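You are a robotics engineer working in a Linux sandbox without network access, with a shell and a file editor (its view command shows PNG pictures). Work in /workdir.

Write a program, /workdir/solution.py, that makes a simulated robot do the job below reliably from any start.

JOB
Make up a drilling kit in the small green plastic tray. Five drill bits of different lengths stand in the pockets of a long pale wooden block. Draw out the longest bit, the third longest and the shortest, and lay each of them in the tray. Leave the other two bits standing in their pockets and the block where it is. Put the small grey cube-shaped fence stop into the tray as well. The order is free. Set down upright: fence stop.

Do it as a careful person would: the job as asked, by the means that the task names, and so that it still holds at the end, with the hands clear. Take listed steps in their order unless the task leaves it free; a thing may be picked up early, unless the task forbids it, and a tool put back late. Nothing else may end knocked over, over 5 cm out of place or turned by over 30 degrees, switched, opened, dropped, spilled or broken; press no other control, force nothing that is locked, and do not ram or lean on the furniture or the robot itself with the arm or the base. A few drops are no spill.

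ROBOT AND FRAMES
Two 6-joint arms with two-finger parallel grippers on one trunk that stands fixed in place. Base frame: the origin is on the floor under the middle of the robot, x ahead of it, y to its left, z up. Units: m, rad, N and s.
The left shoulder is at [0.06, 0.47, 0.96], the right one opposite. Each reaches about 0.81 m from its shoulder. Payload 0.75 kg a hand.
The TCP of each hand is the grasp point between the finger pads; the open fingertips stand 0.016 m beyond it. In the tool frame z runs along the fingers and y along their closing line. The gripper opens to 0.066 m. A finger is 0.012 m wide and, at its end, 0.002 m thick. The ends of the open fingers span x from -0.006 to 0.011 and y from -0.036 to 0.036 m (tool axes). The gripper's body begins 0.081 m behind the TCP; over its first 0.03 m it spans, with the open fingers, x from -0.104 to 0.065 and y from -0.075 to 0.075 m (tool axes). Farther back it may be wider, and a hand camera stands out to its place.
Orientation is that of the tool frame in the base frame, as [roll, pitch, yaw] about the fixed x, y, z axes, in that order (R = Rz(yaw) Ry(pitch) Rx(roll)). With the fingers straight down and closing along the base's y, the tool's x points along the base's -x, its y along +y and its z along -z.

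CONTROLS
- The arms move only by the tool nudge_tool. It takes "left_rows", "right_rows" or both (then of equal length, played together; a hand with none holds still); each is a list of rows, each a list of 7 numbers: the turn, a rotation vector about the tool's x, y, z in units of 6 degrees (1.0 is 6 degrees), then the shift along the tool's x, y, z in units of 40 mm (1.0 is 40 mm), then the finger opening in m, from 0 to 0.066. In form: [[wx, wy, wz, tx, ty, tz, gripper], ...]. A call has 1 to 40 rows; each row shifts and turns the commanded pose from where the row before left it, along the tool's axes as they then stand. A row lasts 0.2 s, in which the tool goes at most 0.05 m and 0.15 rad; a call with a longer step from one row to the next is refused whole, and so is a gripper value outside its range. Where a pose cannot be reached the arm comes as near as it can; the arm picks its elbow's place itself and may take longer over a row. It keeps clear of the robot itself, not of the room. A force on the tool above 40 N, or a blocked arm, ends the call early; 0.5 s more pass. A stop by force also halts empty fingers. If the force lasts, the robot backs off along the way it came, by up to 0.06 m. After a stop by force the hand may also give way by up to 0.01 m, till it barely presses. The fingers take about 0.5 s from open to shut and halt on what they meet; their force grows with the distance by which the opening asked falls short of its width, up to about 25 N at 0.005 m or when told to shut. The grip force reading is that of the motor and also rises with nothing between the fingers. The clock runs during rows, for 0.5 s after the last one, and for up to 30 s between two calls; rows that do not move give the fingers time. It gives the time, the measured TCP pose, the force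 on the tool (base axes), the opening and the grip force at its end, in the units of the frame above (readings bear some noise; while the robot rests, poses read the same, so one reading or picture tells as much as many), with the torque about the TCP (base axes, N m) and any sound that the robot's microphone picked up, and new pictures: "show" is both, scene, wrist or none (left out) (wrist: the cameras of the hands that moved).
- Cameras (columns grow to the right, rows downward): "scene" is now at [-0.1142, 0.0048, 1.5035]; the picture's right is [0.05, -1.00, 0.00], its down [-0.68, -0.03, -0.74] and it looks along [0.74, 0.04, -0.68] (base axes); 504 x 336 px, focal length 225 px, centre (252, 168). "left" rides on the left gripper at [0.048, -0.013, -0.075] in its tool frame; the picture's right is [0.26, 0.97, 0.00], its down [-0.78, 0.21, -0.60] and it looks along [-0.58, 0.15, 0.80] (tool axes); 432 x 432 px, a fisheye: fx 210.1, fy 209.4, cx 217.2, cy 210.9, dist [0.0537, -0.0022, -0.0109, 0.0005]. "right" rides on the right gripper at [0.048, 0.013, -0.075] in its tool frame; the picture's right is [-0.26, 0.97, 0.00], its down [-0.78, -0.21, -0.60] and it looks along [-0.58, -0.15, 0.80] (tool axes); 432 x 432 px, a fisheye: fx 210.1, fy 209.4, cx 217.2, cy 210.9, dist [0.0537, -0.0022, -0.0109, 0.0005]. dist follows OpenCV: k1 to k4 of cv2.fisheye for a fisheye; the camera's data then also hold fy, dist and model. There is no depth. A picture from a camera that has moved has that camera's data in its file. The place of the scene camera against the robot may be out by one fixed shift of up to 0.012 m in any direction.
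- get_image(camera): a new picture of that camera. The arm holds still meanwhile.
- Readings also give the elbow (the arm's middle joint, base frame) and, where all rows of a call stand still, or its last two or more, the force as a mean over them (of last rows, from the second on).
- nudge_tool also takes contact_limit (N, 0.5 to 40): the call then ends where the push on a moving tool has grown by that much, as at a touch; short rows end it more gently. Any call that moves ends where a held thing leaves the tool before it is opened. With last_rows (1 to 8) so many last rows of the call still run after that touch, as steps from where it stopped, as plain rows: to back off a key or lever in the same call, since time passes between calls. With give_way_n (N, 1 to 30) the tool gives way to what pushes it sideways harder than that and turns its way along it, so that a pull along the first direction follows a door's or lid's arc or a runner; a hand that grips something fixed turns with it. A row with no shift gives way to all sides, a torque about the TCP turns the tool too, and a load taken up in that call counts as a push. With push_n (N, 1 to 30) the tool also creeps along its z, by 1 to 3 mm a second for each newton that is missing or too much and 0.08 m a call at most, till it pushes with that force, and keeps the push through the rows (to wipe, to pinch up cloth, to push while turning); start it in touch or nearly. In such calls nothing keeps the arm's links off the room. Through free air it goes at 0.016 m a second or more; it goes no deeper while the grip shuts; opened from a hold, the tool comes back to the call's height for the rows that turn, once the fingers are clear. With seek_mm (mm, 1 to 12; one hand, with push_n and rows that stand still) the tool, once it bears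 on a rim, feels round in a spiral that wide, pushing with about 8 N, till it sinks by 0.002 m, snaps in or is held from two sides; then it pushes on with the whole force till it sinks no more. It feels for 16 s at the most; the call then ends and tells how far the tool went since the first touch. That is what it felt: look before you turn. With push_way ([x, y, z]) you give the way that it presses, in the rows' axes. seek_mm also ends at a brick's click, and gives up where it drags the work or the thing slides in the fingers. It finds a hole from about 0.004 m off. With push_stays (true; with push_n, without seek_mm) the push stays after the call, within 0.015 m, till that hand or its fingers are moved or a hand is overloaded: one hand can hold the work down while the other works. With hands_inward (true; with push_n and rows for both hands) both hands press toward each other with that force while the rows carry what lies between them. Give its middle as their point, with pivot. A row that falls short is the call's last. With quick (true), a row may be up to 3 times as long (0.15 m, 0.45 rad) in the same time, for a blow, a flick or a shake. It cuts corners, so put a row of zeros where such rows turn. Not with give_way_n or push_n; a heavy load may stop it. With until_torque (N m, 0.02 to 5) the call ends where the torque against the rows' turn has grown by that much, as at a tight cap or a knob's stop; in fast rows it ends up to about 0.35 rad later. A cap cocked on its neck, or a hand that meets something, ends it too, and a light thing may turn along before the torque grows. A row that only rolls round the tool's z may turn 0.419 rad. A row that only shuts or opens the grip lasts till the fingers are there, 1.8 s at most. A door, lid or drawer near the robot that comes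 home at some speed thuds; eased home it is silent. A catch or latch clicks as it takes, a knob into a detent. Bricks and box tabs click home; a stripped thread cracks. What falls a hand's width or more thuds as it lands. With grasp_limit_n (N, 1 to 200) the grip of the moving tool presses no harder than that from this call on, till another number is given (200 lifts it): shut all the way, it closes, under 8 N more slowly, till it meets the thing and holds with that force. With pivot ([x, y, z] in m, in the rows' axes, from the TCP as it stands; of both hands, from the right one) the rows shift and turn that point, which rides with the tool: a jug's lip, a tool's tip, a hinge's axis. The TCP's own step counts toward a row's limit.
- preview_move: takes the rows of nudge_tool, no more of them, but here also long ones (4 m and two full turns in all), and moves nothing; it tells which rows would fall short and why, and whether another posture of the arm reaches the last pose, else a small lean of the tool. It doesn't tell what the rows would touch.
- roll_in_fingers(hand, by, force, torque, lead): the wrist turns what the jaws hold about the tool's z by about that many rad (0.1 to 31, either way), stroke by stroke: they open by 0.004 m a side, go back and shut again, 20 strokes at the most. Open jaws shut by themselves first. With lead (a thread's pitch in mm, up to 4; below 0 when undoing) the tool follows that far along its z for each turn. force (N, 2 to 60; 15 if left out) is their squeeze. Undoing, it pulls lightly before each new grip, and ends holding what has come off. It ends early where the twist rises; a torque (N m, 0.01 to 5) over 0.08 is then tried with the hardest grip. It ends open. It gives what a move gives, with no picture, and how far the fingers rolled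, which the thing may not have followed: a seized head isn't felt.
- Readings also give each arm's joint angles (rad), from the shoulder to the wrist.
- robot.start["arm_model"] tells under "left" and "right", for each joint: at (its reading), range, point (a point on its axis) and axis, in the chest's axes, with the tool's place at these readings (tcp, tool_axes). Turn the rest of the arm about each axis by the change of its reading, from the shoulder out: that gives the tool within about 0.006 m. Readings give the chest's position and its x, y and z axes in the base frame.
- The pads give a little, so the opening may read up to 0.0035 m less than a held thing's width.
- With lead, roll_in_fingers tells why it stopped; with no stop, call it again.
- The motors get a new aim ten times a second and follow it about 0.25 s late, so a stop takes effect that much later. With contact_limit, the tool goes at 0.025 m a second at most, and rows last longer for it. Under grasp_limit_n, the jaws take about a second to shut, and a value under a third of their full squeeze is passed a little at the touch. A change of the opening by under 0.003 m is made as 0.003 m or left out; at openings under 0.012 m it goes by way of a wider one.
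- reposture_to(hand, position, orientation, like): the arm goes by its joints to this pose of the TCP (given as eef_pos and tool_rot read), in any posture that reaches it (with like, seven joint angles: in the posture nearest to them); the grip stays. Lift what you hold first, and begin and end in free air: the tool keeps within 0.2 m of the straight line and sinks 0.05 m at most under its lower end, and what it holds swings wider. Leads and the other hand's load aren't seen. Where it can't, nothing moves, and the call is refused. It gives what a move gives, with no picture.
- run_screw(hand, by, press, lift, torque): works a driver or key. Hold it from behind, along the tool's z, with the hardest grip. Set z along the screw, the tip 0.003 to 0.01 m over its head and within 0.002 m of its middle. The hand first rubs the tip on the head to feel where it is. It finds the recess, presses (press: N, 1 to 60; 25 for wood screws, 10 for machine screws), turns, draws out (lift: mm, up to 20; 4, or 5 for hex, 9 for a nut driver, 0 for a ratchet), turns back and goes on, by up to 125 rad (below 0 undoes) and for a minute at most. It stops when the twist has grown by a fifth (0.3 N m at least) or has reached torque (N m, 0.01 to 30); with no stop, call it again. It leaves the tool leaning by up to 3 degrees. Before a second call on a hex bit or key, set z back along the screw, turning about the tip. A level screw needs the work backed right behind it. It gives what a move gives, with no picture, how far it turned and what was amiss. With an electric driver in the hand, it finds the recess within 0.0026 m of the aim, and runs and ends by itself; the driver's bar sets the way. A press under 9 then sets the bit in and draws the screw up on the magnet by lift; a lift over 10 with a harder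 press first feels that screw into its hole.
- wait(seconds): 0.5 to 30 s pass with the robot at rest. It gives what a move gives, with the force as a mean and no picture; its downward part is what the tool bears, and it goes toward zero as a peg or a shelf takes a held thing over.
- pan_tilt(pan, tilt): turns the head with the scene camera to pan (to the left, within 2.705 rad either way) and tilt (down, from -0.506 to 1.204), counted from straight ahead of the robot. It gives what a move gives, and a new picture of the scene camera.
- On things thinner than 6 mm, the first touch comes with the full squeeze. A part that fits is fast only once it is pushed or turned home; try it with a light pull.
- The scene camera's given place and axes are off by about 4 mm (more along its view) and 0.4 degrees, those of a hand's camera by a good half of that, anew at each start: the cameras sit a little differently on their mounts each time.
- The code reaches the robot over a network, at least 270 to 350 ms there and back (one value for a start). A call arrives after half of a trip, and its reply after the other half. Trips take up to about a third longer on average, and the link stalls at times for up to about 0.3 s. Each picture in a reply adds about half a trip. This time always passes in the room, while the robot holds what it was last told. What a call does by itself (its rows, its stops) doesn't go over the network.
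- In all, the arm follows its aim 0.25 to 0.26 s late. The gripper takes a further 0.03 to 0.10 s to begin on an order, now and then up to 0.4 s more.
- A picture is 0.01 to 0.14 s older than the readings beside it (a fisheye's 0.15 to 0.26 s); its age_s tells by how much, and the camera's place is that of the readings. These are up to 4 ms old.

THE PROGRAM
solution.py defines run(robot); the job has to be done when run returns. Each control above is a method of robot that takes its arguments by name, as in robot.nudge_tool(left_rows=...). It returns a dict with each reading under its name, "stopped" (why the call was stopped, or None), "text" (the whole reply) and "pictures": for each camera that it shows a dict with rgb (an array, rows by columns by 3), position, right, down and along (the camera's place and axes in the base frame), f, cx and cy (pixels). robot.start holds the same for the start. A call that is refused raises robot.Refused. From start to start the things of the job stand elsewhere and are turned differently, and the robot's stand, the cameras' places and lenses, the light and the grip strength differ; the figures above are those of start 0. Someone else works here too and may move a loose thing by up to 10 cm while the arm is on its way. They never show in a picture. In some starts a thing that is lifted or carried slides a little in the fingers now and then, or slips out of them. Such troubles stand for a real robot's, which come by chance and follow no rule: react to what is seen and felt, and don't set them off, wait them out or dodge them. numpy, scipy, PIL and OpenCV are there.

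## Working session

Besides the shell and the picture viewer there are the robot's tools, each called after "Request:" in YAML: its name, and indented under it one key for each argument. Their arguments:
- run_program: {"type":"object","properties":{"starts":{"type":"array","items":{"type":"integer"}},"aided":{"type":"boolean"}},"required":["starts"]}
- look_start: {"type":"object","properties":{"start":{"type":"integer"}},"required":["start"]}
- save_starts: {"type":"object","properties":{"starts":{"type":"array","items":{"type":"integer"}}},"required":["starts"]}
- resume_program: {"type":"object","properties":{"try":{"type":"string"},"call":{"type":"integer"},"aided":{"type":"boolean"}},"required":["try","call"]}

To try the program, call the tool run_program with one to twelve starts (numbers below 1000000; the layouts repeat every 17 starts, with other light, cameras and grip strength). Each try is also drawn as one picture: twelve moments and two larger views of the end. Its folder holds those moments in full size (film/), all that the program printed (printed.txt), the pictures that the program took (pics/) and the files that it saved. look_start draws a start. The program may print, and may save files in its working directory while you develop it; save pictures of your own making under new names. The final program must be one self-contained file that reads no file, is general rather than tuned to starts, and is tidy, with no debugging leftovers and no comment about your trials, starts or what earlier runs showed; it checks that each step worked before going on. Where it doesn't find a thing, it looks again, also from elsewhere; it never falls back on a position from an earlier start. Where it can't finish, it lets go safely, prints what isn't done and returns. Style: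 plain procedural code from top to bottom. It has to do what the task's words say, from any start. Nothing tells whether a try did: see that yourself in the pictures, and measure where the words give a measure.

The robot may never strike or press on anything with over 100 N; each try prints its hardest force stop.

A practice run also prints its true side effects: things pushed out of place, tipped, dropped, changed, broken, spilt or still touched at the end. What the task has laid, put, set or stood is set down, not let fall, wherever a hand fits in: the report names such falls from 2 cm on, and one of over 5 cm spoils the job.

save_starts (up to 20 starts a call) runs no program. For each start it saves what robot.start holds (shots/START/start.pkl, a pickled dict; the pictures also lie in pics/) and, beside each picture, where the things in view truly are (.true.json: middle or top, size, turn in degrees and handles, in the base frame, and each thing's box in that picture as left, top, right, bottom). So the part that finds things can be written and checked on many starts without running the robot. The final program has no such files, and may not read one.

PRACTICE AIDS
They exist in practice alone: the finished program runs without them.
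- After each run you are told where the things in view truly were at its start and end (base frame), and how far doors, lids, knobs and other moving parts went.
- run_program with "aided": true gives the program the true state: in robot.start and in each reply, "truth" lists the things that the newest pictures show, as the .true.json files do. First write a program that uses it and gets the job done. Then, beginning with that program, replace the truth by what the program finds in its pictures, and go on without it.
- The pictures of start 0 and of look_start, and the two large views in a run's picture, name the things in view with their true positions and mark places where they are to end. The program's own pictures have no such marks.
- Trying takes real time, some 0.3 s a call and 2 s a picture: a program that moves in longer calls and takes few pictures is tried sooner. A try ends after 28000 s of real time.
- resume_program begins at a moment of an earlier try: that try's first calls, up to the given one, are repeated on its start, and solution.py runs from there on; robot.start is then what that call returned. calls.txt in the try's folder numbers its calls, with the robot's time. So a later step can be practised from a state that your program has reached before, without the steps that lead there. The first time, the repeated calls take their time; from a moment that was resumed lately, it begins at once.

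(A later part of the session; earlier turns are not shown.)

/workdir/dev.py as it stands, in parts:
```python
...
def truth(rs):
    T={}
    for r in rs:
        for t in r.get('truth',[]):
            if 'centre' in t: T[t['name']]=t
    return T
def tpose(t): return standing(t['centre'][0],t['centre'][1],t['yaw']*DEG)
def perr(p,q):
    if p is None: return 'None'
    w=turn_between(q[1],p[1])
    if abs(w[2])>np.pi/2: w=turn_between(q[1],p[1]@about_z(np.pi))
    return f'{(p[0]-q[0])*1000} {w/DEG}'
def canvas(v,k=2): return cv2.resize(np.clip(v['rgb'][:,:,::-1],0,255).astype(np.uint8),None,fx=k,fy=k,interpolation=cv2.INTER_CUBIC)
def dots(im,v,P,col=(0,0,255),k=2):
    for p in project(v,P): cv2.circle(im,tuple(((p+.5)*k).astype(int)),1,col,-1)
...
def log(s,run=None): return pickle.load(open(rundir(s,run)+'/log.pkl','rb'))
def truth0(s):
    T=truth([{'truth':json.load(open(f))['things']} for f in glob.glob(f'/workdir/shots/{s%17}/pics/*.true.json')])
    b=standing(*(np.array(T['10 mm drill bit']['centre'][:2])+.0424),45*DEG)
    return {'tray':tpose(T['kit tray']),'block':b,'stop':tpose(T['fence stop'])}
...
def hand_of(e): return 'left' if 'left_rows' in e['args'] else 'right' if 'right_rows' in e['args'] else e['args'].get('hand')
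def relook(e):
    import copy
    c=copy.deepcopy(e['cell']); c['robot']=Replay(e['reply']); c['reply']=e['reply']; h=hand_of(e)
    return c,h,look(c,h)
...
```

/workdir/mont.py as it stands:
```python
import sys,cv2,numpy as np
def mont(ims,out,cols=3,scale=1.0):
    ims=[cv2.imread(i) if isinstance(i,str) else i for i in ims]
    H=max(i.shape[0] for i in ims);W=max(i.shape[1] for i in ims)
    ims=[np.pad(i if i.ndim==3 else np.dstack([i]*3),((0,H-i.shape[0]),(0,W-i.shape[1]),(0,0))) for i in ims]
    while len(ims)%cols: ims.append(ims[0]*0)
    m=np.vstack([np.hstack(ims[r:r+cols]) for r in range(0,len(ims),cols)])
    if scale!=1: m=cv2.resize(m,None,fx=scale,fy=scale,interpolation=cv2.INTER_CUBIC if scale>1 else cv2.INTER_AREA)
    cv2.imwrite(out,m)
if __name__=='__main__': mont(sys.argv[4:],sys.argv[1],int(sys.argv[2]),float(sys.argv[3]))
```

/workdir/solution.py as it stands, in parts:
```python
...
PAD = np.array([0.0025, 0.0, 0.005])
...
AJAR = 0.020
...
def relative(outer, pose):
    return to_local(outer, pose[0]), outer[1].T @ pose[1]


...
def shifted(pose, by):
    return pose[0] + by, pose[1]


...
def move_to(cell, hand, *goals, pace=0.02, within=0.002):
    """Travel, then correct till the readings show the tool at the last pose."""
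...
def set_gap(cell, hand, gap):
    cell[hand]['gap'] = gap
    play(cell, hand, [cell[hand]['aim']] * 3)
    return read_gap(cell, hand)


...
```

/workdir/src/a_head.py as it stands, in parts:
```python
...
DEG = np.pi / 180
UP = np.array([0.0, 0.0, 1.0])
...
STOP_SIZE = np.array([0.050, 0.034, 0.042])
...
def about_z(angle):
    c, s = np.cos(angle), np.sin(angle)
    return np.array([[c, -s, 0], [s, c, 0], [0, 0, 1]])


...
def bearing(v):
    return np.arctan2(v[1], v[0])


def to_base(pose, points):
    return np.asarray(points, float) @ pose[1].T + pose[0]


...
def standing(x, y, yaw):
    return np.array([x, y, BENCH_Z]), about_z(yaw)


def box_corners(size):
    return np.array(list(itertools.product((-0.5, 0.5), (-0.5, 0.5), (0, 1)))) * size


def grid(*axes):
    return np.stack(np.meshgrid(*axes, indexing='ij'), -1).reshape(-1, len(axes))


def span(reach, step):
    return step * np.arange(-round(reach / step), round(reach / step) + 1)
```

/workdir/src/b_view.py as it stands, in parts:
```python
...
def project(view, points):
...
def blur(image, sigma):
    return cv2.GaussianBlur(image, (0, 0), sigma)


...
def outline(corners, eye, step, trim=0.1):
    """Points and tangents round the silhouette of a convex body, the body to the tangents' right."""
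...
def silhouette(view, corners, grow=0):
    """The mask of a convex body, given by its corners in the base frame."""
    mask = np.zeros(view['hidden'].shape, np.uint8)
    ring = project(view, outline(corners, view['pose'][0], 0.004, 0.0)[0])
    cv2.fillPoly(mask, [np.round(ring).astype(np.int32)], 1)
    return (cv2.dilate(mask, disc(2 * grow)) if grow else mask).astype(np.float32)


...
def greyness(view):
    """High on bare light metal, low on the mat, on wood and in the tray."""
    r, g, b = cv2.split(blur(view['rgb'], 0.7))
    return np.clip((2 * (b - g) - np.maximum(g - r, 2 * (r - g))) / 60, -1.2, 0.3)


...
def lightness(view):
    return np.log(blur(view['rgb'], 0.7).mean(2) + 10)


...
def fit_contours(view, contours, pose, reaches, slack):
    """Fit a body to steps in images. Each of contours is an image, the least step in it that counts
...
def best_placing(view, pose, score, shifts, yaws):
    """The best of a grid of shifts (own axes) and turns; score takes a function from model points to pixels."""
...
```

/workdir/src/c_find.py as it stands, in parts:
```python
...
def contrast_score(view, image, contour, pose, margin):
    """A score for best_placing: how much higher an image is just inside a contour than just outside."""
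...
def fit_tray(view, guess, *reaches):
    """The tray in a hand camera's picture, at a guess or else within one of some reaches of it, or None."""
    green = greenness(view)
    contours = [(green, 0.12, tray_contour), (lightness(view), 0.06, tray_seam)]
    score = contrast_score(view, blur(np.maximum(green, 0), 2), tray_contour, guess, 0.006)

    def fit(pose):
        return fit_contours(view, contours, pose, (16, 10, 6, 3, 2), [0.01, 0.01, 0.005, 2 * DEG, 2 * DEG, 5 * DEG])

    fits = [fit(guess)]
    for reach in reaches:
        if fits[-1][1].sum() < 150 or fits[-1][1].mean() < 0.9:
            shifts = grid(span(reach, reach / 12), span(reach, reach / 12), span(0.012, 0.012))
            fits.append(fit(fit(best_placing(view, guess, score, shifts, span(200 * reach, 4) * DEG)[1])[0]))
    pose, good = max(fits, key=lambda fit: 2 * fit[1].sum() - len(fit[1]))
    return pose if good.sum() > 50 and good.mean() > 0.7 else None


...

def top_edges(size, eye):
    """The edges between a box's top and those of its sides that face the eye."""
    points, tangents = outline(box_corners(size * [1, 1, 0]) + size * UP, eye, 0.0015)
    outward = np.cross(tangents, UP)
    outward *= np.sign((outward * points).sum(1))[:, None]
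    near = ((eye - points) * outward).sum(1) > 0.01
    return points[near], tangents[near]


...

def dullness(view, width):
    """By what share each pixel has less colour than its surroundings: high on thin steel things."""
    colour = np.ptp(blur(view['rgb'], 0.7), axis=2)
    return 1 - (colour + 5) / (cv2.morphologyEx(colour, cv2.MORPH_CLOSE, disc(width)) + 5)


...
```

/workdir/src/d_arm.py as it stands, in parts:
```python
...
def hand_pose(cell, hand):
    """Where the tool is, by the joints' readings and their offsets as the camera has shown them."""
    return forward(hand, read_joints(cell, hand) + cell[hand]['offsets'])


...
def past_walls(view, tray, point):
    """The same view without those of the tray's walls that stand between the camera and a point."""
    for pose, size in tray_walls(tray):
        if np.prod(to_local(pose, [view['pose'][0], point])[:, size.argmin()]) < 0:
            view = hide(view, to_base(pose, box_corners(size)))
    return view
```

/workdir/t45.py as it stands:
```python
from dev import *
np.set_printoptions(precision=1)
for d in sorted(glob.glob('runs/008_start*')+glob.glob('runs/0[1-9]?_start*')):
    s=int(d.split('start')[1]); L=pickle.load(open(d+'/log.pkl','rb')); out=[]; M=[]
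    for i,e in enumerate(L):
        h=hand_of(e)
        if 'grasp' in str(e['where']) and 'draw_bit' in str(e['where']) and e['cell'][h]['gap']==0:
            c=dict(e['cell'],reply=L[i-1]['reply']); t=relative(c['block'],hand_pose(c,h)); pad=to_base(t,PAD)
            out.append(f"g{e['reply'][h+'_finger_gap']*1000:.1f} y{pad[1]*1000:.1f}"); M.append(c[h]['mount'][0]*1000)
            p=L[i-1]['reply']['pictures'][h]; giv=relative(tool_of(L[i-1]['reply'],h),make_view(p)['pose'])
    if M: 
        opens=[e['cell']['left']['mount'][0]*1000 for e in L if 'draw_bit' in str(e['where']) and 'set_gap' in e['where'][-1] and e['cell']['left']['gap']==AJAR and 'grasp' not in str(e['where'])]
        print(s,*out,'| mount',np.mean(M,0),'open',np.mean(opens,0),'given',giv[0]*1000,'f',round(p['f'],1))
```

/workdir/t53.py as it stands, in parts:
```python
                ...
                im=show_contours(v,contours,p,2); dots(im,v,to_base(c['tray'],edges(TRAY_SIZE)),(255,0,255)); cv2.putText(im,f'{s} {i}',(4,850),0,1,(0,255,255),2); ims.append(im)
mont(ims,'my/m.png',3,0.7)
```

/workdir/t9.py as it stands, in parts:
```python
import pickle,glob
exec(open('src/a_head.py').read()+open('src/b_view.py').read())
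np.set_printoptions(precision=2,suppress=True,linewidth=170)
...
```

```bash
cd /workdir && python3 - <<'E'
p='src/c_find.py'; s=open(p).read()
a=s.index('def top_edges(size, eye):'); b=s.index('def dullness(')
new='''def rounded_outline(size, eye, step=0.0015):
    return outline(box_corners(size - 0.001) + 0.0005 * UP, eye, step)


def top_edges(size, eye):
    """The lines under the bright bevel of a box's top, on the sides that face the eye."""
    points, tangents = outline(box_corners(size * [1, 1, 0]) + (size[2] - 0.002) * UP, eye, 0.0015)
    outward = np.cross(tangents, UP)
    outward *= np.sign((outward * points).sum(1))[:, None]
    near = ((eye - points) * outward).sum(1) > 0.01
    return points[near], tangents[near]


def box_placings(view, size, guess, yaws):
    """For each of some turns from a guess, the best place near it for a grey box; the best first."""
    soft, placings = blur(np.maximum(greyness(view), -1.2), 2), []
    for yaw in yaws:
        pose = guess[0], guess[1] @ about_z(yaw)
        score = contrast_score(view, soft, lambda eye: rounded_outline(size, eye), pose, 0.003)
        placings.append(best_placing(view, pose, score, grid(span(0.012, 0.003), span(0.012, 0.003), span(0.005, 0.005)), [0]))
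    return [pose for _, pose in sorted(placings, key=lambda placing: -placing[0])]


def fit_grey_box(view, size, starts):
    """The best fit of a light grey box from some poses and its mark; None and 0 if there is no such box."""
    contours = [(greyness(view), 0.08, lambda eye: rounded_outline(size, eye)),
                (lightness(view), 0.03, lambda eye: top_edges(size, eye))]
    fits = [fit_contours(view, contours, pose, (8, 5, 3, 2), [0.015, 0.015, 0.005, DEG, DEG, 15 * DEG]) for pose in starts]
    pose, good = max(fits, key=lambda fit: 2 * fit[1].sum() - len(fit[1]))
    top = (silhouette(view, to_base(pose, box_corners(size * [0.8, 0.8, 0]) + size * UP)) > 0) & (view['hidden'] == 0)
    colour = np.median(view['rgb'][top], 0) if top.any() else np.zeros(3)
    if good.sum() < 70 or good.mean() < 0.7 or colour.max() < max(100, 5 * np.ptp(colour)):
        return None, 0
    return (pose[0], about_z(bearing(pose[1][:, 0]))), good.mean()


def fit_stop(view, size, guess, *reaches):
    """The stop's body in a hand camera's picture, at a guess or else within one of some reaches of it, and its mark."""
    if not reaches:
        return fit_grey_box(view, size, [guess, box_placings(view, size, guess, span(8, 8) * DEG)[0]])
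    rough = contrast_score(view, blur(np.maximum(greyness(view), -1.2), 4),
                           lambda eye: rounded_outline(np.full(3, 0.04), eye, 0.008), guess, 0.008)
    middles = {tuple(best_placing(view, guess, rough, grid(span(reach, 0.005), span(reach, 0.005), [0]), [0])[1][0])
               for reach in reaches}
    return fit_grey_box(view, size, [pose for middle in middles for pose in
                                     box_placings(view, size, (np.array(middle), guess[1]), span(85, 10) * DEG)[:4]])


'''
s=s[:a]+new+s[b:]
s=s.replace('''    def fit(pose):
        return fit_contours(view, contours, pose, (16, 10, 6, 3, 2), [0.01, 0.01, 0.005, 2 * DEG, 2 * DEG, 5 * DEG])
''','''    slack = np.array([0.01, 0.01, 0.005, 2 * DEG, 2 * DEG, 4 * DEG]) * (1 if reaches else 0.4)

    def fit(pose):
        return fit_contours(view, contours, pose, (16, 10, 6, 3, 2), slack)
''').replace('''tray_contour, guess, 0.006)

    slack''','''tray_contour, guess, 0.006)
    slack''')
open(p,'w').write(s)
p='src/b_view.py'; s=open(p).read()
s=s.replace("/ 60, -1.2, 0.3)","/ 60, -2, 0.3)")
open(p,'w').write(s)
E
cat > t51.py <<'E'
from dev import *
import dev
V=pickle.load(open('my/stopviews.pkl','rb'))
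M=[]
for x in V:
    v,g=x['v'],x['guess']
    T=None
    if x['T'] is not None: T=tpose(x['T']); T=(T[0]*[1,1,0]+(x['T']['centre'][2]-0.021)*UP,T[1])
    if g is None: g=standing(*((x['old'] or T or truth0(x['s'])['stop'])[0][:2]+[0.008,-0.005]),0)
    v2=past_walls(v,x['tray'],g[0]); t=time.time()
    r=fit_stop(v2,STOP_SIZE,g,0.04,0.12) if x['w']=='find' else fit_stop(v2,STOP_SIZE,g)
    t=time.time()-t
    alt=[fit_stop(v2,STOP_SIZE[list(o)],g,0.04,0.12) for o in ((0,2,1),(2,1,0))] if x['w']=='find' and r[0] else []
    bad=r[0] is None or T is None or r[1]<0.85 or abs(np.sin(bearing(r[0][1][:,0])-bearing(T[1][:,0])))>0.1 or abs(r[0][0][2]-T[0][2])>0.006 or any(a[1]>r[1]-0.08 for a in alt)
    if bad: print(x['s'],x['i'],x['w'],f'{r[1]:.2f}','| vs truth',None if T is None else perr(r[0],T),[(round(a[1],2),a[0] and round((a[0][0][2]-T[0][2])*1000)) for a in alt],f'{t:.1f}s')
E
python3 t51.py
```

```text
102 21 pick 0.85 | vs truth [-1.2  7.2 -0.1] [ 0.   0.  -1.1] [] 0.2s
102 30 find 0.00 | vs truth None [] 1.3s
102 37 find 0.00 | vs truth None [] 1.1s
104 39 find 0.84 | vs truth [13.5 -3.3 -1.8] [0.  0.  2.3] [(0, None), (np.float64(0.77), -3)] 0.7s
104 48 find 0.00 | vs truth None [] 1.3s
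104 62 find 0.85 | vs truth [14.7 -3.9 -2.8] [0.  0.  3.1] [(0, None), (np.float64(0.78), -4)] 0.7s
104 71 find 0.00 | vs truth None [] 0.8s
104 94 find 0.00 | vs truth None [] 0.9s
115 51 find 0.00 | vs truth None [] 0.4s
115 74 find 0.88 | vs truth [-5.  -6.5 -6.2] [0.  0.  1.5] [(0, None), (0, None)] 0.5s
118 16 pick 0.00 | vs truth None [] 0.2s
120 21 pick 0.83 | vs truth [-4.3  4.8 -0.1] [ 0.   0.  -1.5] [] 0.2s
120 39 find 0.76 | vs truth [ 24.1  23.  -13.2] [ 0.   0.  -0.4] [(np.float64(0.94), -10), (np.float64(1.0), -3)] 0.7s
122 40 find 0.00 | vs truth None [] 0.6s
122 47 find 0.00 | vs truth None [] 0.6s
122 58 find 0.00 | vs truth None [] 0.9s
122 70 find 0.00 | vs truth None [] 0.4s
122 77 find 0.00 | vs truth None [] 0.4s
122 88 find 0.00 | vs truth None [] 0.7s
122 100 find 0.00 | vs truth None [] 0.4s
123 35 pick 0.74 | vs truth [2.2 1.1 3.3] [ 0.   0.  -0.5] [] 0.1s
126 24 pick 0.00 | vs truth None [] 0.1s
129 46 find 0.75 | vs truth [ 28.   28.1 -12.8] [ 0.   0.  -1.8] [(np.float64(0.93), -9), (np.float64(0.94), -5)] 0.7s
130 22 pick 0.98 | vs truth [ -8.4  14.9 -11. ] [ 0.   0.  -3.3] [] 0.2s
130 25 pick 0.98 | vs truth [ -8.4  14.6 -10.3] [ 0.   0.  -2.9] [] 0.2s
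130 42 find 0.86 | vs truth [ 3.4 10.4 -6.8] [ 0.   0.  -0.1] [(np.float64(0.71), -4), (np.float64(0.76), -2)] 0.6s
131 37 find 0.92 | vs truth [-1.8  3.   1.2] [0.  0.  0.8] [(np.float64(0.85), 5), (np.float64(0.84), 1)] 0.7s
132 48 find 0.85 | vs truth [31.4 10.2  3.8] [ 0.   0.  -1.3] [(np.float64(0.9), 12), (np.float64(0.72), 4)] 0.6s
135 23 pick 0.82 | vs truth [  3.1  -5.  -11.3] [0.  0.  0.4] [] 0.1s
135 30 pick 0.89 | vs truth [  0.6  -1.4 -10.2] [0.  0.  1.3] [] 0.1s
135 33 pick 0.88 | vs truth [  3.9  -5.4 -13.4] [0.  0.  0.7] [] 0.1s
135 40 find 0.00 | vs truth None [] 0.4s
135 43 pick 0.94 | vs truth [ 0.6 -1.3 -9.6] [0.  0.  1.4] [] 0.1s
135 46 pick 0.88 | vs truth [  4.3  -6.2 -12.2] [ 0.  0. -0.] [] 0.1s
140 30 find 0.00 | vs truth None [] 0.4s
140 53 find 0.00 | vs truth None [] 0.7s
140 76 find 0.00 | vs truth None [] 0.8s
140 99 find 0.00 | vs truth None [] 0.7s
140 113 pick 0.00 | vs truth None [] 0.1s
140 118 find 0.84 | vs truth [10.3  5.   1.5] [ 0.   0.  -0.9] [(0, None), (0, None)] 0.8s
140 196 pick 0.80 | vs truth [ 9.3  9.3 -3. ] [ 0.   0.  -0.1] [] 0.1s
141 38 find 0.86 | vs truth [8.  7.1 2.8] [ 0.   0.  -0.2] [(np.float64(0.71), 8), (np.float64(0.79), 1)] 0.5s
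146 38 find 0.84 | vs truth [ 2.8 11.4 -0.5] [ 0.   0.  -0.3] [(0, None), (np.float64(0.7), -5)] 0.5s
```

```bash
cd /workdir && python3 - <<'E'
from dev import *
for s in (120,129):
  L=log(s); last=None
  for i,e in enumerate(L,1):
    T=truth([e['reply']]).get('fence stop'); h=hand_of(e)
    if T and h and i<50 and T!=last and (last is None or T['centre']!=last['centre']):
        print(s,i,e['where'][-3:],'gap',e['reply'][h+'_finger_gap'],np.array(T['centre'])*1000,T['yaw'],T.get('tilt'),T.get('foot_top_z'),T['size'],e['reply']['stopped']); last=T
E
```

```text
120 1 ['guesses:819', 'park:744', 'swing_to:634'] gap 0.0659 [ 555. -269.  884.] 45.0 0 [0.863, 0.905] [0.05, 0.042, 0.042] None
120 23 ['pick_stop:985', 'grasp:912', 'set_gap:727'] gap 0.0407 [ 550. -265.  884.] 45.0 0 [0.863, 0.905] [0.05, 0.042, 0.042] None
120 24 ['rise:714', 'move_to:698', 'travel:691'] gap 0.0407 [ 549. -265.  930.] 45.0 1 [0.909, 0.952] [0.05, 0.042, 0.042] None
120 25 ['rise:714', 'move_to:698', 'travel:691'] gap 0.0407 [ 551. -266.  938.] 45.0 0 [0.917, 0.959] [0.05, 0.042, 0.042] None
120 26 ['put_stop:999', 'put_down:894', 'travel:691'] gap 0.0407 [ 452. -149.  945.] -37.0 3 [0.923, 0.968] [0.05, 0.042, 0.042] None
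120 27 ['put_stop:999', 'put_down:895', 'look:752'] gap 0.0407 [ 452. -149.  946.] -37.0 3 [0.923, 0.968] [0.05, 0.042, 0.042] None
120 28 ['put_down:900', 'move_to:698', 'travel:691'] gap 0.0409 [ 474. -173.  912.] -36.0 11 [0.886, 0.938] [0.05, 0.042, 0.042] None
120 29 ['put_down:900', 'move_to:698', 'travel:691'] gap 0.0386 [ 467. -169.  906.] -33.0 35 [0.873, 0.94] [0.05, 0.042, 0.042] None
120 30 ['put_down:900', 'move_to:698', 'travel:691'] gap 0.0386 [ 471. -173.  907.] -33.0 36 [0.873, 0.94] [0.05, 0.042, 0.042] None
120 31 ['put_down:900', 'move_to:698', 'travel:691'] gap 0.0384 [ 469. -171.  905.] -32.0 42 [0.87, 0.939] [0.05, 0.042, 0.042] None
120 32 ['put_down:904', 'touch_down:720', 'travel:691'] gap 0.038 [ 467. -169.  902.] -33.0 49 [0.867, 0.936] [0.05, 0.042, 0.042] None
120 33 ['put_down:905', 'release:921', 'set_gap:727'] gap 0.051 [ 454. -159.  892.] 138.0 91 [0.866, 0.917] [0.05, 0.042, 0.042] None
120 34 ['rise:714', 'move_to:698', 'travel:691'] gap 0.051 [ 458. -164.  892.] 138.0 91 [0.866, 0.917] [0.05, 0.042, 0.042] None
129 1 ['guesses:819', 'park:744', 'swing_to:634'] gap 0.0661 [ 593. -247.  884.] -11.0 0 [0.863, 0.905] [0.05, 0.042, 0.042] None
129 29 ['pick_stop:985', 'grasp:912', 'set_gap:727'] gap 0.0406 [ 594. -245.  884.] -11.0 0 [0.863, 0.905] [0.05, 0.042, 0.042] None
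129 30 ['rise:714', 'move_to:698', 'travel:691'] gap 0.0406 [ 593. -247.  928.] -11.0 1 [0.906, 0.95] [0.05, 0.042, 0.042] None
129 31 ['rise:714', 'move_to:698', 'travel:691'] gap 0.0406 [ 595. -245.  940.] -11.0 0 [0.919, 0.961] [0.05, 0.042, 0.042] None
129 32 ['put_stop:999', 'put_down:894', 'travel:691'] gap 0.0406 [ 523. -150.  953.] -33.0 1 [0.931, 0.974] [0.05, 0.042, 0.042] None
129 33 ['put_stop:999', 'put_down:895', 'look:752'] gap 0.0406 [ 523. -149.  953.] -33.0 1 [0.931, 0.974] [0.05, 0.042, 0.042] None
129 34 ['put_down:900', 'move_to:698', 'travel:691'] gap 0.0406 [ 545. -176.  913.] -34.0 2 [0.891, 0.936] [0.05, 0.042, 0.042] None
129 35 ['put_down:900', 'move_to:698', 'travel:691'] gap 0.0409 [ 544. -174.  912.] -35.0 9 [0.887, 0.938] [0.05, 0.042, 0.042] None
129 36 ['put_down:900', 'move_to:698', 'travel:691'] gap 0.0385 [ 538. -170.  907.] -33.0 32 [0.874, 0.94] [0.05, 0.042, 0.042] None
129 38 ['put_down:904', 'touch_down:720', 'travel:691'] gap 0.0371 [ 536. -170.  901.] -32.0 47 [0.867, 0.936] [0.05, 0.042, 0.042] None
129 39 ['put_down:904', 'touch_down:720', 'travel:691'] gap 0.0367 [ 536. -171.  901.] -32.0 48 [0.867, 0.936] [0.05, 0.042, 0.042] None
129 40 ['put_down:905', 'release:921', 'set_gap:727'] gap 0.0508 [ 524. -169.  892.] 139.0 91 [0.866, 0.917] [0.05, 0.042, 0.042] None
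129 41 ['rise:714', 'move_to:698', 'travel:691'] gap 0.0508 [ 524. -170.  892.] 138.0 91 [0.866, 0.917] [0.05, 0.042, 0.042] None
```

```bash
cd /workdir && python3 - <<'E'
from dev import *
np.set_printoptions(precision=3)
S=pickle.load(open('shots/0/start.pkl','rb'))
for h in ('left','right'): print(h,[np.round(j['range'],2).tolist() for j in S['arm_model'][h]['joints']] if 'joints' in S['arm_model'][h] else S['arm_model'][h])
E
python3 t45.py; python3 show.py 144 108 175 | grep -n -i "grasp\|fit_block" | cut -c1-200
```

```text
left {'at': [-0.70546, 0.04503, 0.0, 1.47027, -0.00035, 1.6647, -0.70581], 'range': [[-3.05433, 3.05433], [-1.81514, 1.22173], [0.0, 0.0], [0.03491, 3.10669], [-3.05433, 3.05433], [-1.8326, 2.19911], [-3.05433, 3.05433]], 'point': [[0.06, 0.47, -0.048], [0.06, 0.47, 0.0], [0.06, 0.47, 0.0], [0.1156, 0.5173, 0.297], [0.2676, 0.6468, 0.3081], [0.3436, 0.7115, 0.3136], [0.3405, 0.709, 0.209]], 'axis': [[0.0, 0.0, -1.0], [-0.6484, 0.7613, 0.0], [0.0, 0.0, 0.0], [-0.6484, 0.7613, 0.0], [-0.7602, -0.6474, -0.0554], [-0.6484, 0.7613, 0.0004], [0.0295, 0.0247, 0.9993]], 'slides': [False, False, False, False, False, False, False], 'tcp': [0.3378, 0.7066, 0.114], 'tool_axes': [[-0.9996, -0.0001, 0.0288], [-0.0008, 0.9997, -0.0246], [-0.0287, -0.0247, -0.9993]]}
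right {'at': [1.04283, 0.16005, 0.0, 1.2898, -0.00105, 1.70362, 1.04057], 'range': [[-3.05433, 3.05433], [-1.81514, 1.22173], [0.0, 0.0], [0.03491, 3.10669], [-3.05433, 3.05433], [-1.8326, 2.19911], [-3.05433, 3.05433]], 'point': [[0.06, -0.47, -0.0481], [0.06, -0.47, 0.0], [0.06, -0.47, 0.0], [0.1137, -0.3779, 0.2867], [0.2137, -0.2064, 0.3108], [0.2638, -0.1207, 0.3229], [0.2632, -0.1218, 0.2181]], 'axis': [[0.0, 0.0, 1.0], [-0.8638, 0.5038, 0.0], [0.0, 0.0, 0.0], [-0.8638, 0.5038, 0.0], [0.5001, 0.8575, 0.1207], [-0.8637, 0.5039, -0.001], [-0.0051, -0.0107, -0.9999]], 'slides': [False, False, False, False, False, False, False], 'tcp': [0.2628, -0.1228, 0.1231], 'tool_axes': [[-1.0, -0.0012, 0.0043], [-0.0012, 0.9999, -0.0107], [-0.0043, -0.0107, -0.9999]]}
119 g8.6 y-0.1 g4.6 y-0.9 g2.5 y-0.2 | mount [ 48.6 -12.7 -76.8] open [ 48.8 -13.1 -77.6] given [ 47.  -12.1 -74.8] f 210.1
120 g8.6 y0.9 g4.6 y0.2 g2.5 y0.1 | mount [ 46.3 -12.5 -77. ] open [ 46.5 -12.6 -77.2] given [ 47.8 -13.9 -75.4] f 210.1
121 g8.8 y-1.0 g4.6 y-0.7 g2.4 y0.6 | mount [ 46.1 -11.9 -73.7] open [ 46.7 -12.4 -75.3] given [ 48.2 -12.5 -76.1] f 210.1
122 g8.5 y-2.1 g4.4 y-0.4 g2.4 y1.4 | mount [ 46.5 -11.2 -76.2] open [ 46.2 -11.3 -75.2] given [ 47.1 -12.8 -74.7] f 210.1
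123 g8.8 y-1.4 g4.7 y-0.1 g2.5 y0.3 | mount [ 48.1 -12.5 -73.8] open [ 48.5 -12.8 -74.7] given [ 48.  -11.8 -75.6] f 210.1
125 g8.7 y-1.6 g4.7 y0.3 g2.7 y-0.6 | mount [ 45.6 -14.2 -73.3] open [ 45.6 -14.2 -72.7] given [ 47.9 -12.5 -75.8] f 210.1
126 g8.6 y-0.7 g4.5 y0.6 g2.6 y-0.6 | mount [ 47.9 -12.1 -75.3] open [ 48.4 -12.4 -76.3] given [ 46.7 -13.3 -75. ] f 210.1
127 g8.5 y-1.4 g4.1 y1.1 g2.2 y-0.8 | mount [ 44.9 -10.1 -73.2] open [ 45.  -10.4 -73.7] given [ 46.9 -12.5 -74.8] f 210.1
128 g8.6 y1.0 g4.6 y0.1 g2.3 y0.1 | mount [ 49.7 -13.4 -73. ] open [ 49.8 -13.5 -73. ] given [ 48.1 -12.7 -75.8] f 210.1
129 g8.0 y0.6 g4.6 y-0.9 g0.0 y1.3 g2.4 y-0.3 | mount [ 50.3 -12.  -76.3] open [ 51.  -12.6 -78.4] given [ 47.4 -13.5 -75.2] f 210.1
130 g8.5 y0.6 g4.5 y0.0 g2.4 y0.7 | mount [ 45.  -10.3 -73.5] open [ 45.3 -10.5 -74.3] given [ 48.3 -12.2 -75.7] f 210.1
131 g8.6 y0.0 g4.7 y-0.1 g2.6 y-0.9 | mount [ 50.1 -12.6 -73.9] open [ 50.3 -12.8 -74.5] given [ 48.2 -12.9 -76. ] f 210.1
132 g8.2 y-0.3 g4.3 y0.6 g2.3 y0.4 | mount [ 48.8  -9.9 -74.9] open [ 49.2 -10.3 -76.2] given [ 47.3 -11.8 -75.4] f 210.1
133 g8.7 y0.5 g4.5 y-1.6 g2.4 y-0.2 | mount [ 49.6 -12.8 -74.1] open [ 49.8 -13.2 -74.6] given [ 46.8 -13.2 -74.8] f 210.1
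134 g8.5 y1.1 g4.6 y0.6 g2.5 y-0.4 | mount [ 47.6 -14.  -73.6] open [ 47.3 -14.2 -73. ] given [ 47.9 -12.1 -76. ] f 210.1
135 g8.8 y-0.5 g4.7 y1.8 g2.5 y-0.2 | mount [ 49.  -10.8 -72.5] open [ 48.6 -10.8 -71.9] given [ 47.5 -13.3 -75.2] f 210.1
136 g8.7 y-1.3 g4.6 y-0.3 g2.7 y1.2 | mount [ 47.7 -13.5 -78.1] open [ 48.2 -14.  -79.4] given [ 47.7 -11.7 -75.7] f 210.1
137 g8.5 y-0.0 g4.5 y0.9 g2.4 y1.2 | mount [ 45.1  -8.7 -72.8] open [ 44.5  -8.7 -71.3] given [ 47.3 -12.3 -75.6] f 210.1
139 g8.4 y-0.4 g4.7 y-1.1 g2.4 y0.5 | mount [ 47.9 -12.2 -75.4] open [ 48.8 -12.7 -77.7] given [ 47.2 -11.6 -74.7] f 210.1
140 g8.5 y-1.5 g4.4 y1.0 g2.4 y0.9 | mount [ 47.8 -11.9 -75.4] open [ 47.7 -12.1 -75.4] given [ 47.1 -13.5 -75. ] f 210.1
141 g8.4 y0.1 g4.2 y-0.1 g2.7 y-0.4 | mount [ 48.1 -14.8 -77.2] open [ 48.9 -15.3 -79.3] given [ 47.3 -11.5 -75.5] f 210.1
144 g8.4 y0.2 g2.2 y-0.2 g0.0 y0.7 g0.6 y-1.6 g1.1 y0.6 | mount [ 46.5 -12.5 -74.3] open [ 47.5 -13.  -76.8] given [ 48.2 -12.3 -76.1] f 210.1
146 g8.4 y-0.1 g4.6 y1.0 g2.4 y1.0 | mount [ 48.8 -11.1 -73.8] open [ 48.9 -11.4 -74.2] given [ 46.6 -12.6 -74.7] f 210.1
11:118 put_bit:1163>find_block>look g66  fit_block[581.8  57.5 861.7]-137,[-0.3 -0.6] level_by[581.4  55.7 861.1]-136,[ 0.1 -0.1] (51, 1.0)
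15:122 draw_bit:1140>see_block>look g20  fit_block[583.3  55.8 861.5]-136,[ 0.1 -0.9] level_by[585.8  54.9 861.3]-135,[ 0.2 -0.3] (92, 0.94)
20:127 draw_bit:1144>see_block>look g20  fit_block[585.8  54.7 860.9]-135,[ 0.6 -0.4] level_by[588.4  54.2 861.2]-135,[ 0.1 -0.2] (90, 0.99)
23:130 draw_bit:1144>see_block>look g20  fit_block[588.   54.6 861.9]-135,[ 0.2 -0.2] level_by[588.8  54.2 861.1]-135,[ 0.1 -0.1] (77, 0.96)
24:131 draw_bit:1150>grasp>set_gap g0   
25:132 draw_bit:1150>grasp>set_gap g20   
30:137 put_bit:1163>find_block>look g66  fit_block[586.6  48.8 862.2]-135,[ 0.  -0.4] level_by[587.1  47.6 861.2]-135,[ 0.1 -0.1] (52, 1.0)
34:141 draw_bit:1140>see_block>look g20  fit_block[589.9  56.  859.6]-134,[-0.1 -0.4] level_by[590.6  55.4 861. ]-134,[-0. -0.] (82, 0.95)
37:144 draw_bit:1144>see_block>look g20  fit_block[589.9  55.4 859.7]-134,[0.2 0. ] level_by[590.5  55.3 860.9]-134,[-0.  0.] (75, 1.0)
42:149 draw_bit:1144>see_block>look g20  fit_block[589.9  53.5 860.8]-134,[0.4 0.1] level_by[590.7  53.6 861. ]-134,[ 0. -0.] (56, 0.92)
43:150 draw_bit:1150>grasp>set_gap g1   
44:151 draw_bit:1150>grasp>set_gap g20   
49:156 put_bit:1163>find_block>look g66  fit_block[587.2  45.8 865.4]-135,[ 0.6 -0. ] level_by[589.4  45.8 861.4]-135,[ 0.3 -0.3] (52, 1.0)
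53:160 draw_bit:1140>see_block>look g20  fit_block[592.7  56.3 857.9]-134,[-0.4 -0.5] level_by[593.   54.9 860.9]-133,[-0.1  0.1] (97, 0.96)
58:165 draw_bit:1144>see_block>look g20  fit_block[592.5  55.3 860.6]-133,[-0.1  0.3] level_by[591.4  55.6 860.9]-134,[-0.1  0.1] (89, 0.99)
63:170 draw_bit:1144>see_block>look g20  fit_block[589.6  53.8 859.9]-134,[0.1 0.4] level_by[589.1  54.4 860.9]-135,[-0.1  0.1] (78, 1.0)
67:174 draw_bit:1144>see_block>look g20  fit_block[589.8  55.3 860.2]-135,[-0.1  0.3] level_by[589.1  55.7 860.9]-135,[-0.1  0.1] (74, 0.95)
68:175 draw_bit:1150>grasp>set_gap g1   
```

```bash
cd /workdir && cat > t56.py <<'E'
from dev import *
ims=[]
for s in (144,146,129):
    L=log(s)
    for i,e in enumerate(L):
        h=hand_of(e)
        if 'grasp' in str(e['where']) and 'draw_bit' in str(e['where']) and e['cell'][h]['gap']==0:
            c,h,v=relook(L[i-1]); im=canvas(v,3); g=e['reply'][h+'_finger_gap']*1000
            tool=hand_pose(c,h)
            for z in (-0.01,0,0.005,0.016):
                dots(im,v,to_base(tool,[[0.0025,y,z] for y in np.linspace(-.01,.01,9)]),(0,0,255) if z==0.005 else (0,255,0),3)
            p=project(v,tool[0])*3; im=im[int(p[1])-330:int(p[1])+230,int(p[0])-200:int(p[0])+200].copy()
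            cv2.putText(im,f'{s} {i} g{g:.1f}',(4,550),0,0.8,(0,255,255),2); ims.append(im)
mont(ims,'my/m.png',6,0.8)
E
python3 t56.py
```

```text
(no output)
```

View /workdir/my/m.png

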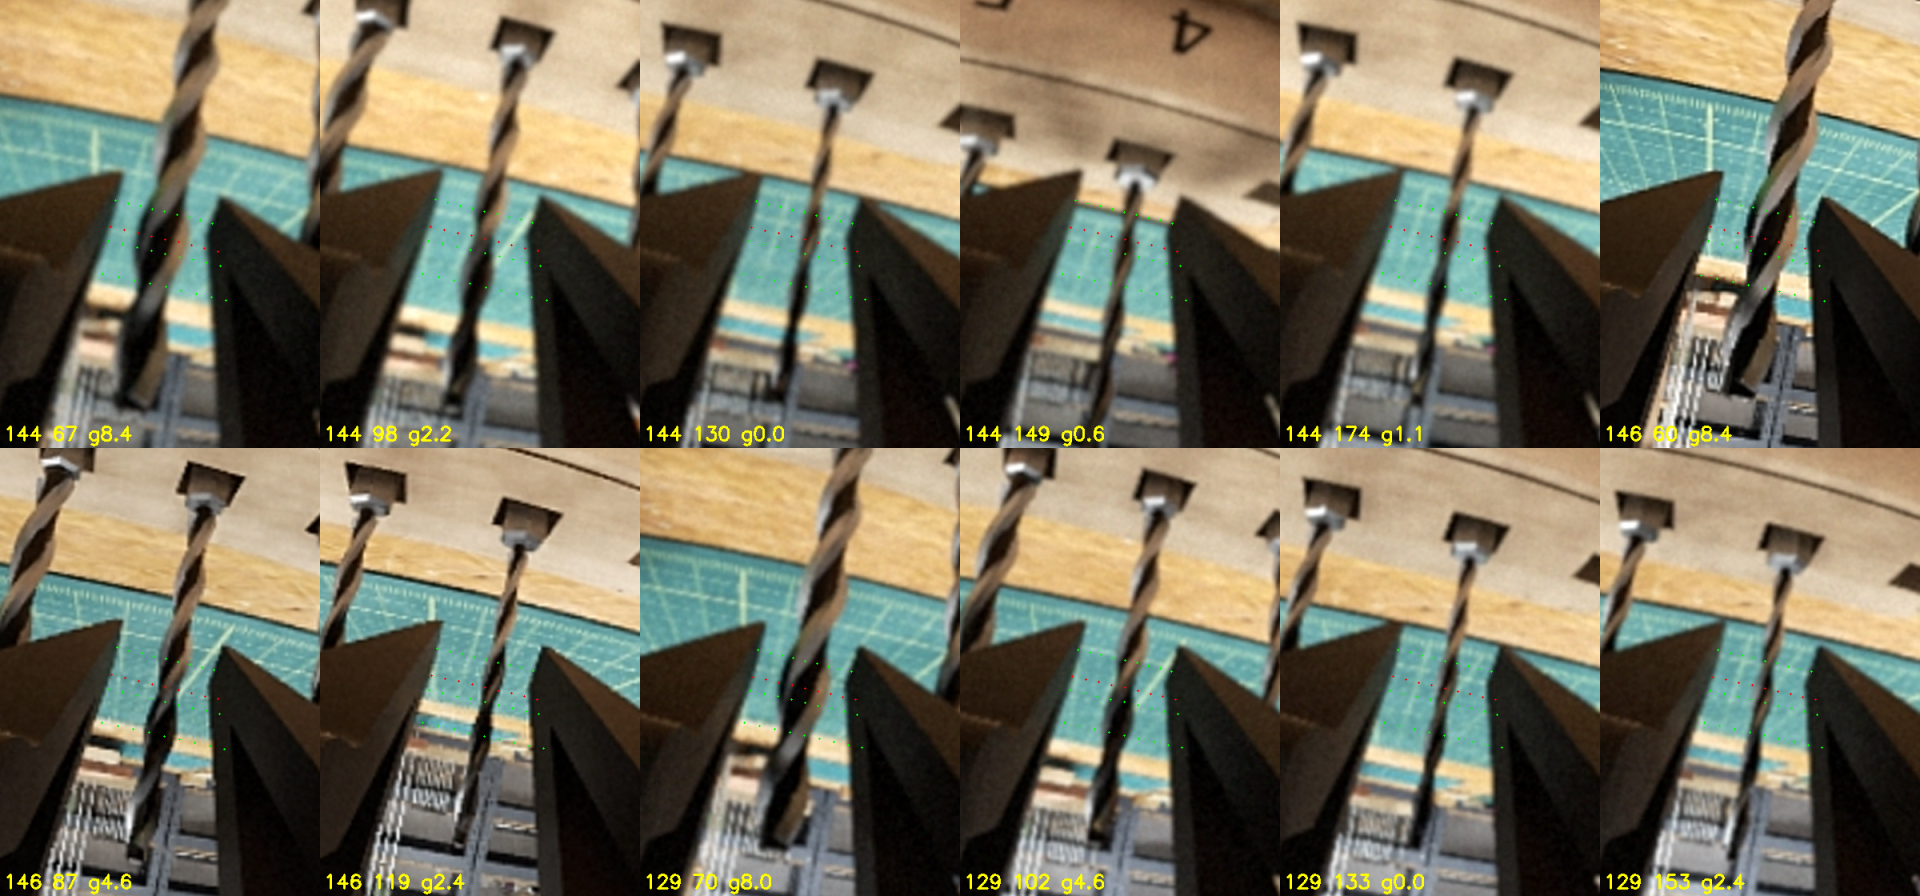

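```bash
cd /workdir && cat > mkexp.py <<'E'
# usage: mkexp.py START CALL body.py [run] : solution.py = sources + logged cell after CALL + body
import sys,pickle,glob
from dev import log
s,n=int(sys.argv[1]),int(sys.argv[2]); L=log(s,sys.argv[4] if len(sys.argv)>4 else None); cell=L[n]['cell']
src=''.join(open(f).read() for f in sorted(glob.glob('src/[a-y]_*.py')))
src+=f"\nimport pickle\ndef logged_cell(robot):\n    cell=pickle.loads(bytes.fromhex('{pickle.dumps(cell).hex()}')); cell.update(robot=robot,reply=robot.start); return cell\n"
src+=open(sys.argv[3]).read()+open('src/z_dev.py').read()
open('solution.py','w').write(src)
E
cat > exp1.py <<'E'
def run(robot):
    cell=logged_cell(robot); h='left'; cell[h]['gap']=AJAR
    t0=hand_pose(cell,h); blk=cell['block']
    for d in (-14,-12,-10,-8,-6,-4,-2,0,2,4,6):
        move_to(cell,h,shifted(t0,blk[1][:,1]*d/1000),pace=0.006,within=0.0007)
        pad=to_base(relative(blk,hand_pose(cell,h)),PAD)
        g=set_gap(cell,h,0.0); T=[t for t in cell['reply']['truth'] if t['name'].startswith('4 mm')][0]
        print(d,'pad y',round(pad[1]*1000,1),'gap',g*1000,T['centre'],T.get('tilt'))
        set_gap(cell,h,AJAR)
E
python3 mkexp.py 146 119 exp1.py; sed -n 116,122p runs/012_start146/calls.txt | cut -c1-150
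```

```text
116 250.5 s nudge_tool
117 251.9 s nudge_tool
118 253.3 s nudge_tool
119 254.3 s nudge_tool
120 256.1 s nudge_tool
121 258.5 s nudge_tool
122 260.3 s nudge_tool
```

Request:
resume_program:
  try: "012_start146"
  call: 119
  aided: true

```text
start 146: the program ran to its end; ended at 340 s after 58 calls; force stops 0; side effects: none; picture: runs/013_start146/film.png
truly, at the start (base frame, m): 10 mm drill bit middle [0.573, 0.05, 0.924], turned -135.0 degrees; kit tray top [0.495, -0.099, 0.866], turned -45.0 degrees; 6 mm drill bit middle [0.615, 0.092, 0.912], turned -135.0 degrees; 4 mm drill bit middle [0.658, 0.134, 0.906], turned -135.0 degrees; fence stop middle [0.593, -0.247, 0.884], turned -11.0 degrees; kit tray middle [0.495, -0.099, 0.877], turned -45.0 degrees; 8 mm drill bit middle [0.594, 0.071, 0.918], turned -135.0 degrees; drill bit block middle [0.615, 0.092, 0.872], turned -135.0 degrees; 5 mm drill bit middle [0.636, 0.113, 0.909], turned -135.0 degrees
truly, at the end (base frame, m): 10 mm drill bit middle [0.508, -0.069, 0.87], turned 50.0 degrees; kit tray top [0.496, -0.097, 0.866], turned -46.0 degrees; 6 mm drill bit middle [0.473, -0.076, 0.869], turned 50.0 degrees; 4 mm drill bit middle [0.663, 0.129, 0.906], turned -135.0 degrees; fence stop middle [0.514, -0.15, 0.887], turned 19.0 degrees; 5 mm drill bit middle [0.636, 0.113, 0.909], turned -135.0 degrees; drill bit block middle [0.615, 0.092, 0.872], turned -135.0 degrees; 8 mm drill bit middle [0.594, 0.071, 0.918], turned -135.0 degrees; kit tray middle [0.496, -0.097, 0.877], turned -46.0 degrees; cutting mat middle [0.837, -0.182, 0.861], turned -132.0 degrees
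-14 pad y -13.6 gap 0.0 [0.657, 0.135, 0.906] 0
-12 pad y -11.7 gap 0.0 [0.663, 0.129, 0.906] 13
-10 pad y -8.1 gap 0.0 [0.663, 0.129, 0.906] 13
-8 pad y -7.3 gap 0.0 [0.663, 0.129, 0.906] 13
-6 pad y -4.7 gap 0.0 [0.663, 0.129, 0.906] 13
-4 pad y -3.0 gap 0.0 [0.663, 0.13, 0.906] 14
-2 pad y -0.9 gap 1.9 [0.663, 0.129, 0.906] 13
0 pad y 0.8 gap 2.4 [0.662, 0.128, 0.906] 14
2 pad y 3.8 gap 2.4 [0.662, 0.129, 0.906] 13
4 pad y 5.4 gap 2.4 [0.664, 0.13, 0.907] 13
6 pad y 7.0 gap 2.4 [0.663, 0.129, 0.907] 13
calls 58 pictures 0
```

```bash
cd /workdir && sed -i 's/for d in (.*):/for d in (-8,-6,-4,-2,0,1,2,3,4,5,6,8):/' exp1.py && python3 mkexp.py 146 119 exp1.py 012
```

```text
(no output)
```

Request:
resume_program:
  try: "012_start146"
  call: 119
  aided: true

```text
start 146: the program ran to its end; ended at 355 s after 69 calls; force stops 0; side effects: drill bit is still touched; picture: runs/014_start146/film.png
truly, at the start (base frame, m): 10 mm drill bit middle [0.573, 0.05, 0.924], turned -135.0 degrees; kit tray top [0.495, -0.099, 0.866], turned -45.0 degrees; 6 mm drill bit middle [0.615, 0.092, 0.912], turned -135.0 degrees; 4 mm drill bit middle [0.658, 0.134, 0.906], turned -135.0 degrees; fence stop middle [0.593, -0.247, 0.884], turned -11.0 degrees; kit tray middle [0.495, -0.099, 0.877], turned -45.0 degrees; 8 mm drill bit middle [0.594, 0.071, 0.918], turned -135.0 degrees; drill bit block middle [0.615, 0.092, 0.872], turned -135.0 degrees; 5 mm drill bit middle [0.636, 0.113, 0.909], turned -135.0 degrees
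truly, at the end (base frame, m): 10 mm drill bit middle [0.508, -0.069, 0.87], turned 50.0 degrees; kit tray top [0.496, -0.097, 0.866], turned -46.0 degrees; 6 mm drill bit middle [0.473, -0.076, 0.869], turned 50.0 degrees; 4 mm drill bit middle [0.658, 0.133, 0.906], turned -115.0 degrees; fence stop middle [0.514, -0.15, 0.887], turned 19.0 degrees; 5 mm drill bit middle [0.636, 0.113, 0.909], turned -135.0 degrees; drill bit block middle [0.615, 0.092, 0.872], turned -135.0 degrees; 8 mm drill bit middle [0.594, 0.071, 0.918], turned -135.0 degrees; kit tray middle [0.496, -0.097, 0.877], turned -46.0 degrees; cutting mat middle [0.837, -0.182, 0.861], turned -132.0 degrees
-8 pad y -7.7 gap 2.4 [0.657, 0.135, 0.906] 0
-6 pad y -6.6 gap 2.4 [0.656, 0.135, 0.906] 0
-4 pad y -3.3 gap 2.4 [0.657, 0.135, 0.908] 1
-2 pad y -0.7 gap 2.4 [0.656, 0.134, 0.906] 0
0 pad y 2.7 gap 2.4 [0.656, 0.134, 0.906] 0
1 pad y 1.9 gap 2.4 [0.657, 0.134, 0.906] 1
2 pad y 2.5 gap 2.4 [0.657, 0.134, 0.906] 2
3 pad y 3.3 gap 2.4 [0.659, 0.135, 0.907] 0
4 pad y 4.3 gap 2.2 [0.657, 0.134, 0.906] 2
5 pad y 5.8 gap 0.7 [0.657, 0.134, 0.906] 2
6 pad y 6.7 gap 0.5 [0.659, 0.134, 0.907] 1
8 pad y 8.6 gap 0.7 [0.657, 0.133, 0.906] 1
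calls 69 pictures 0
```

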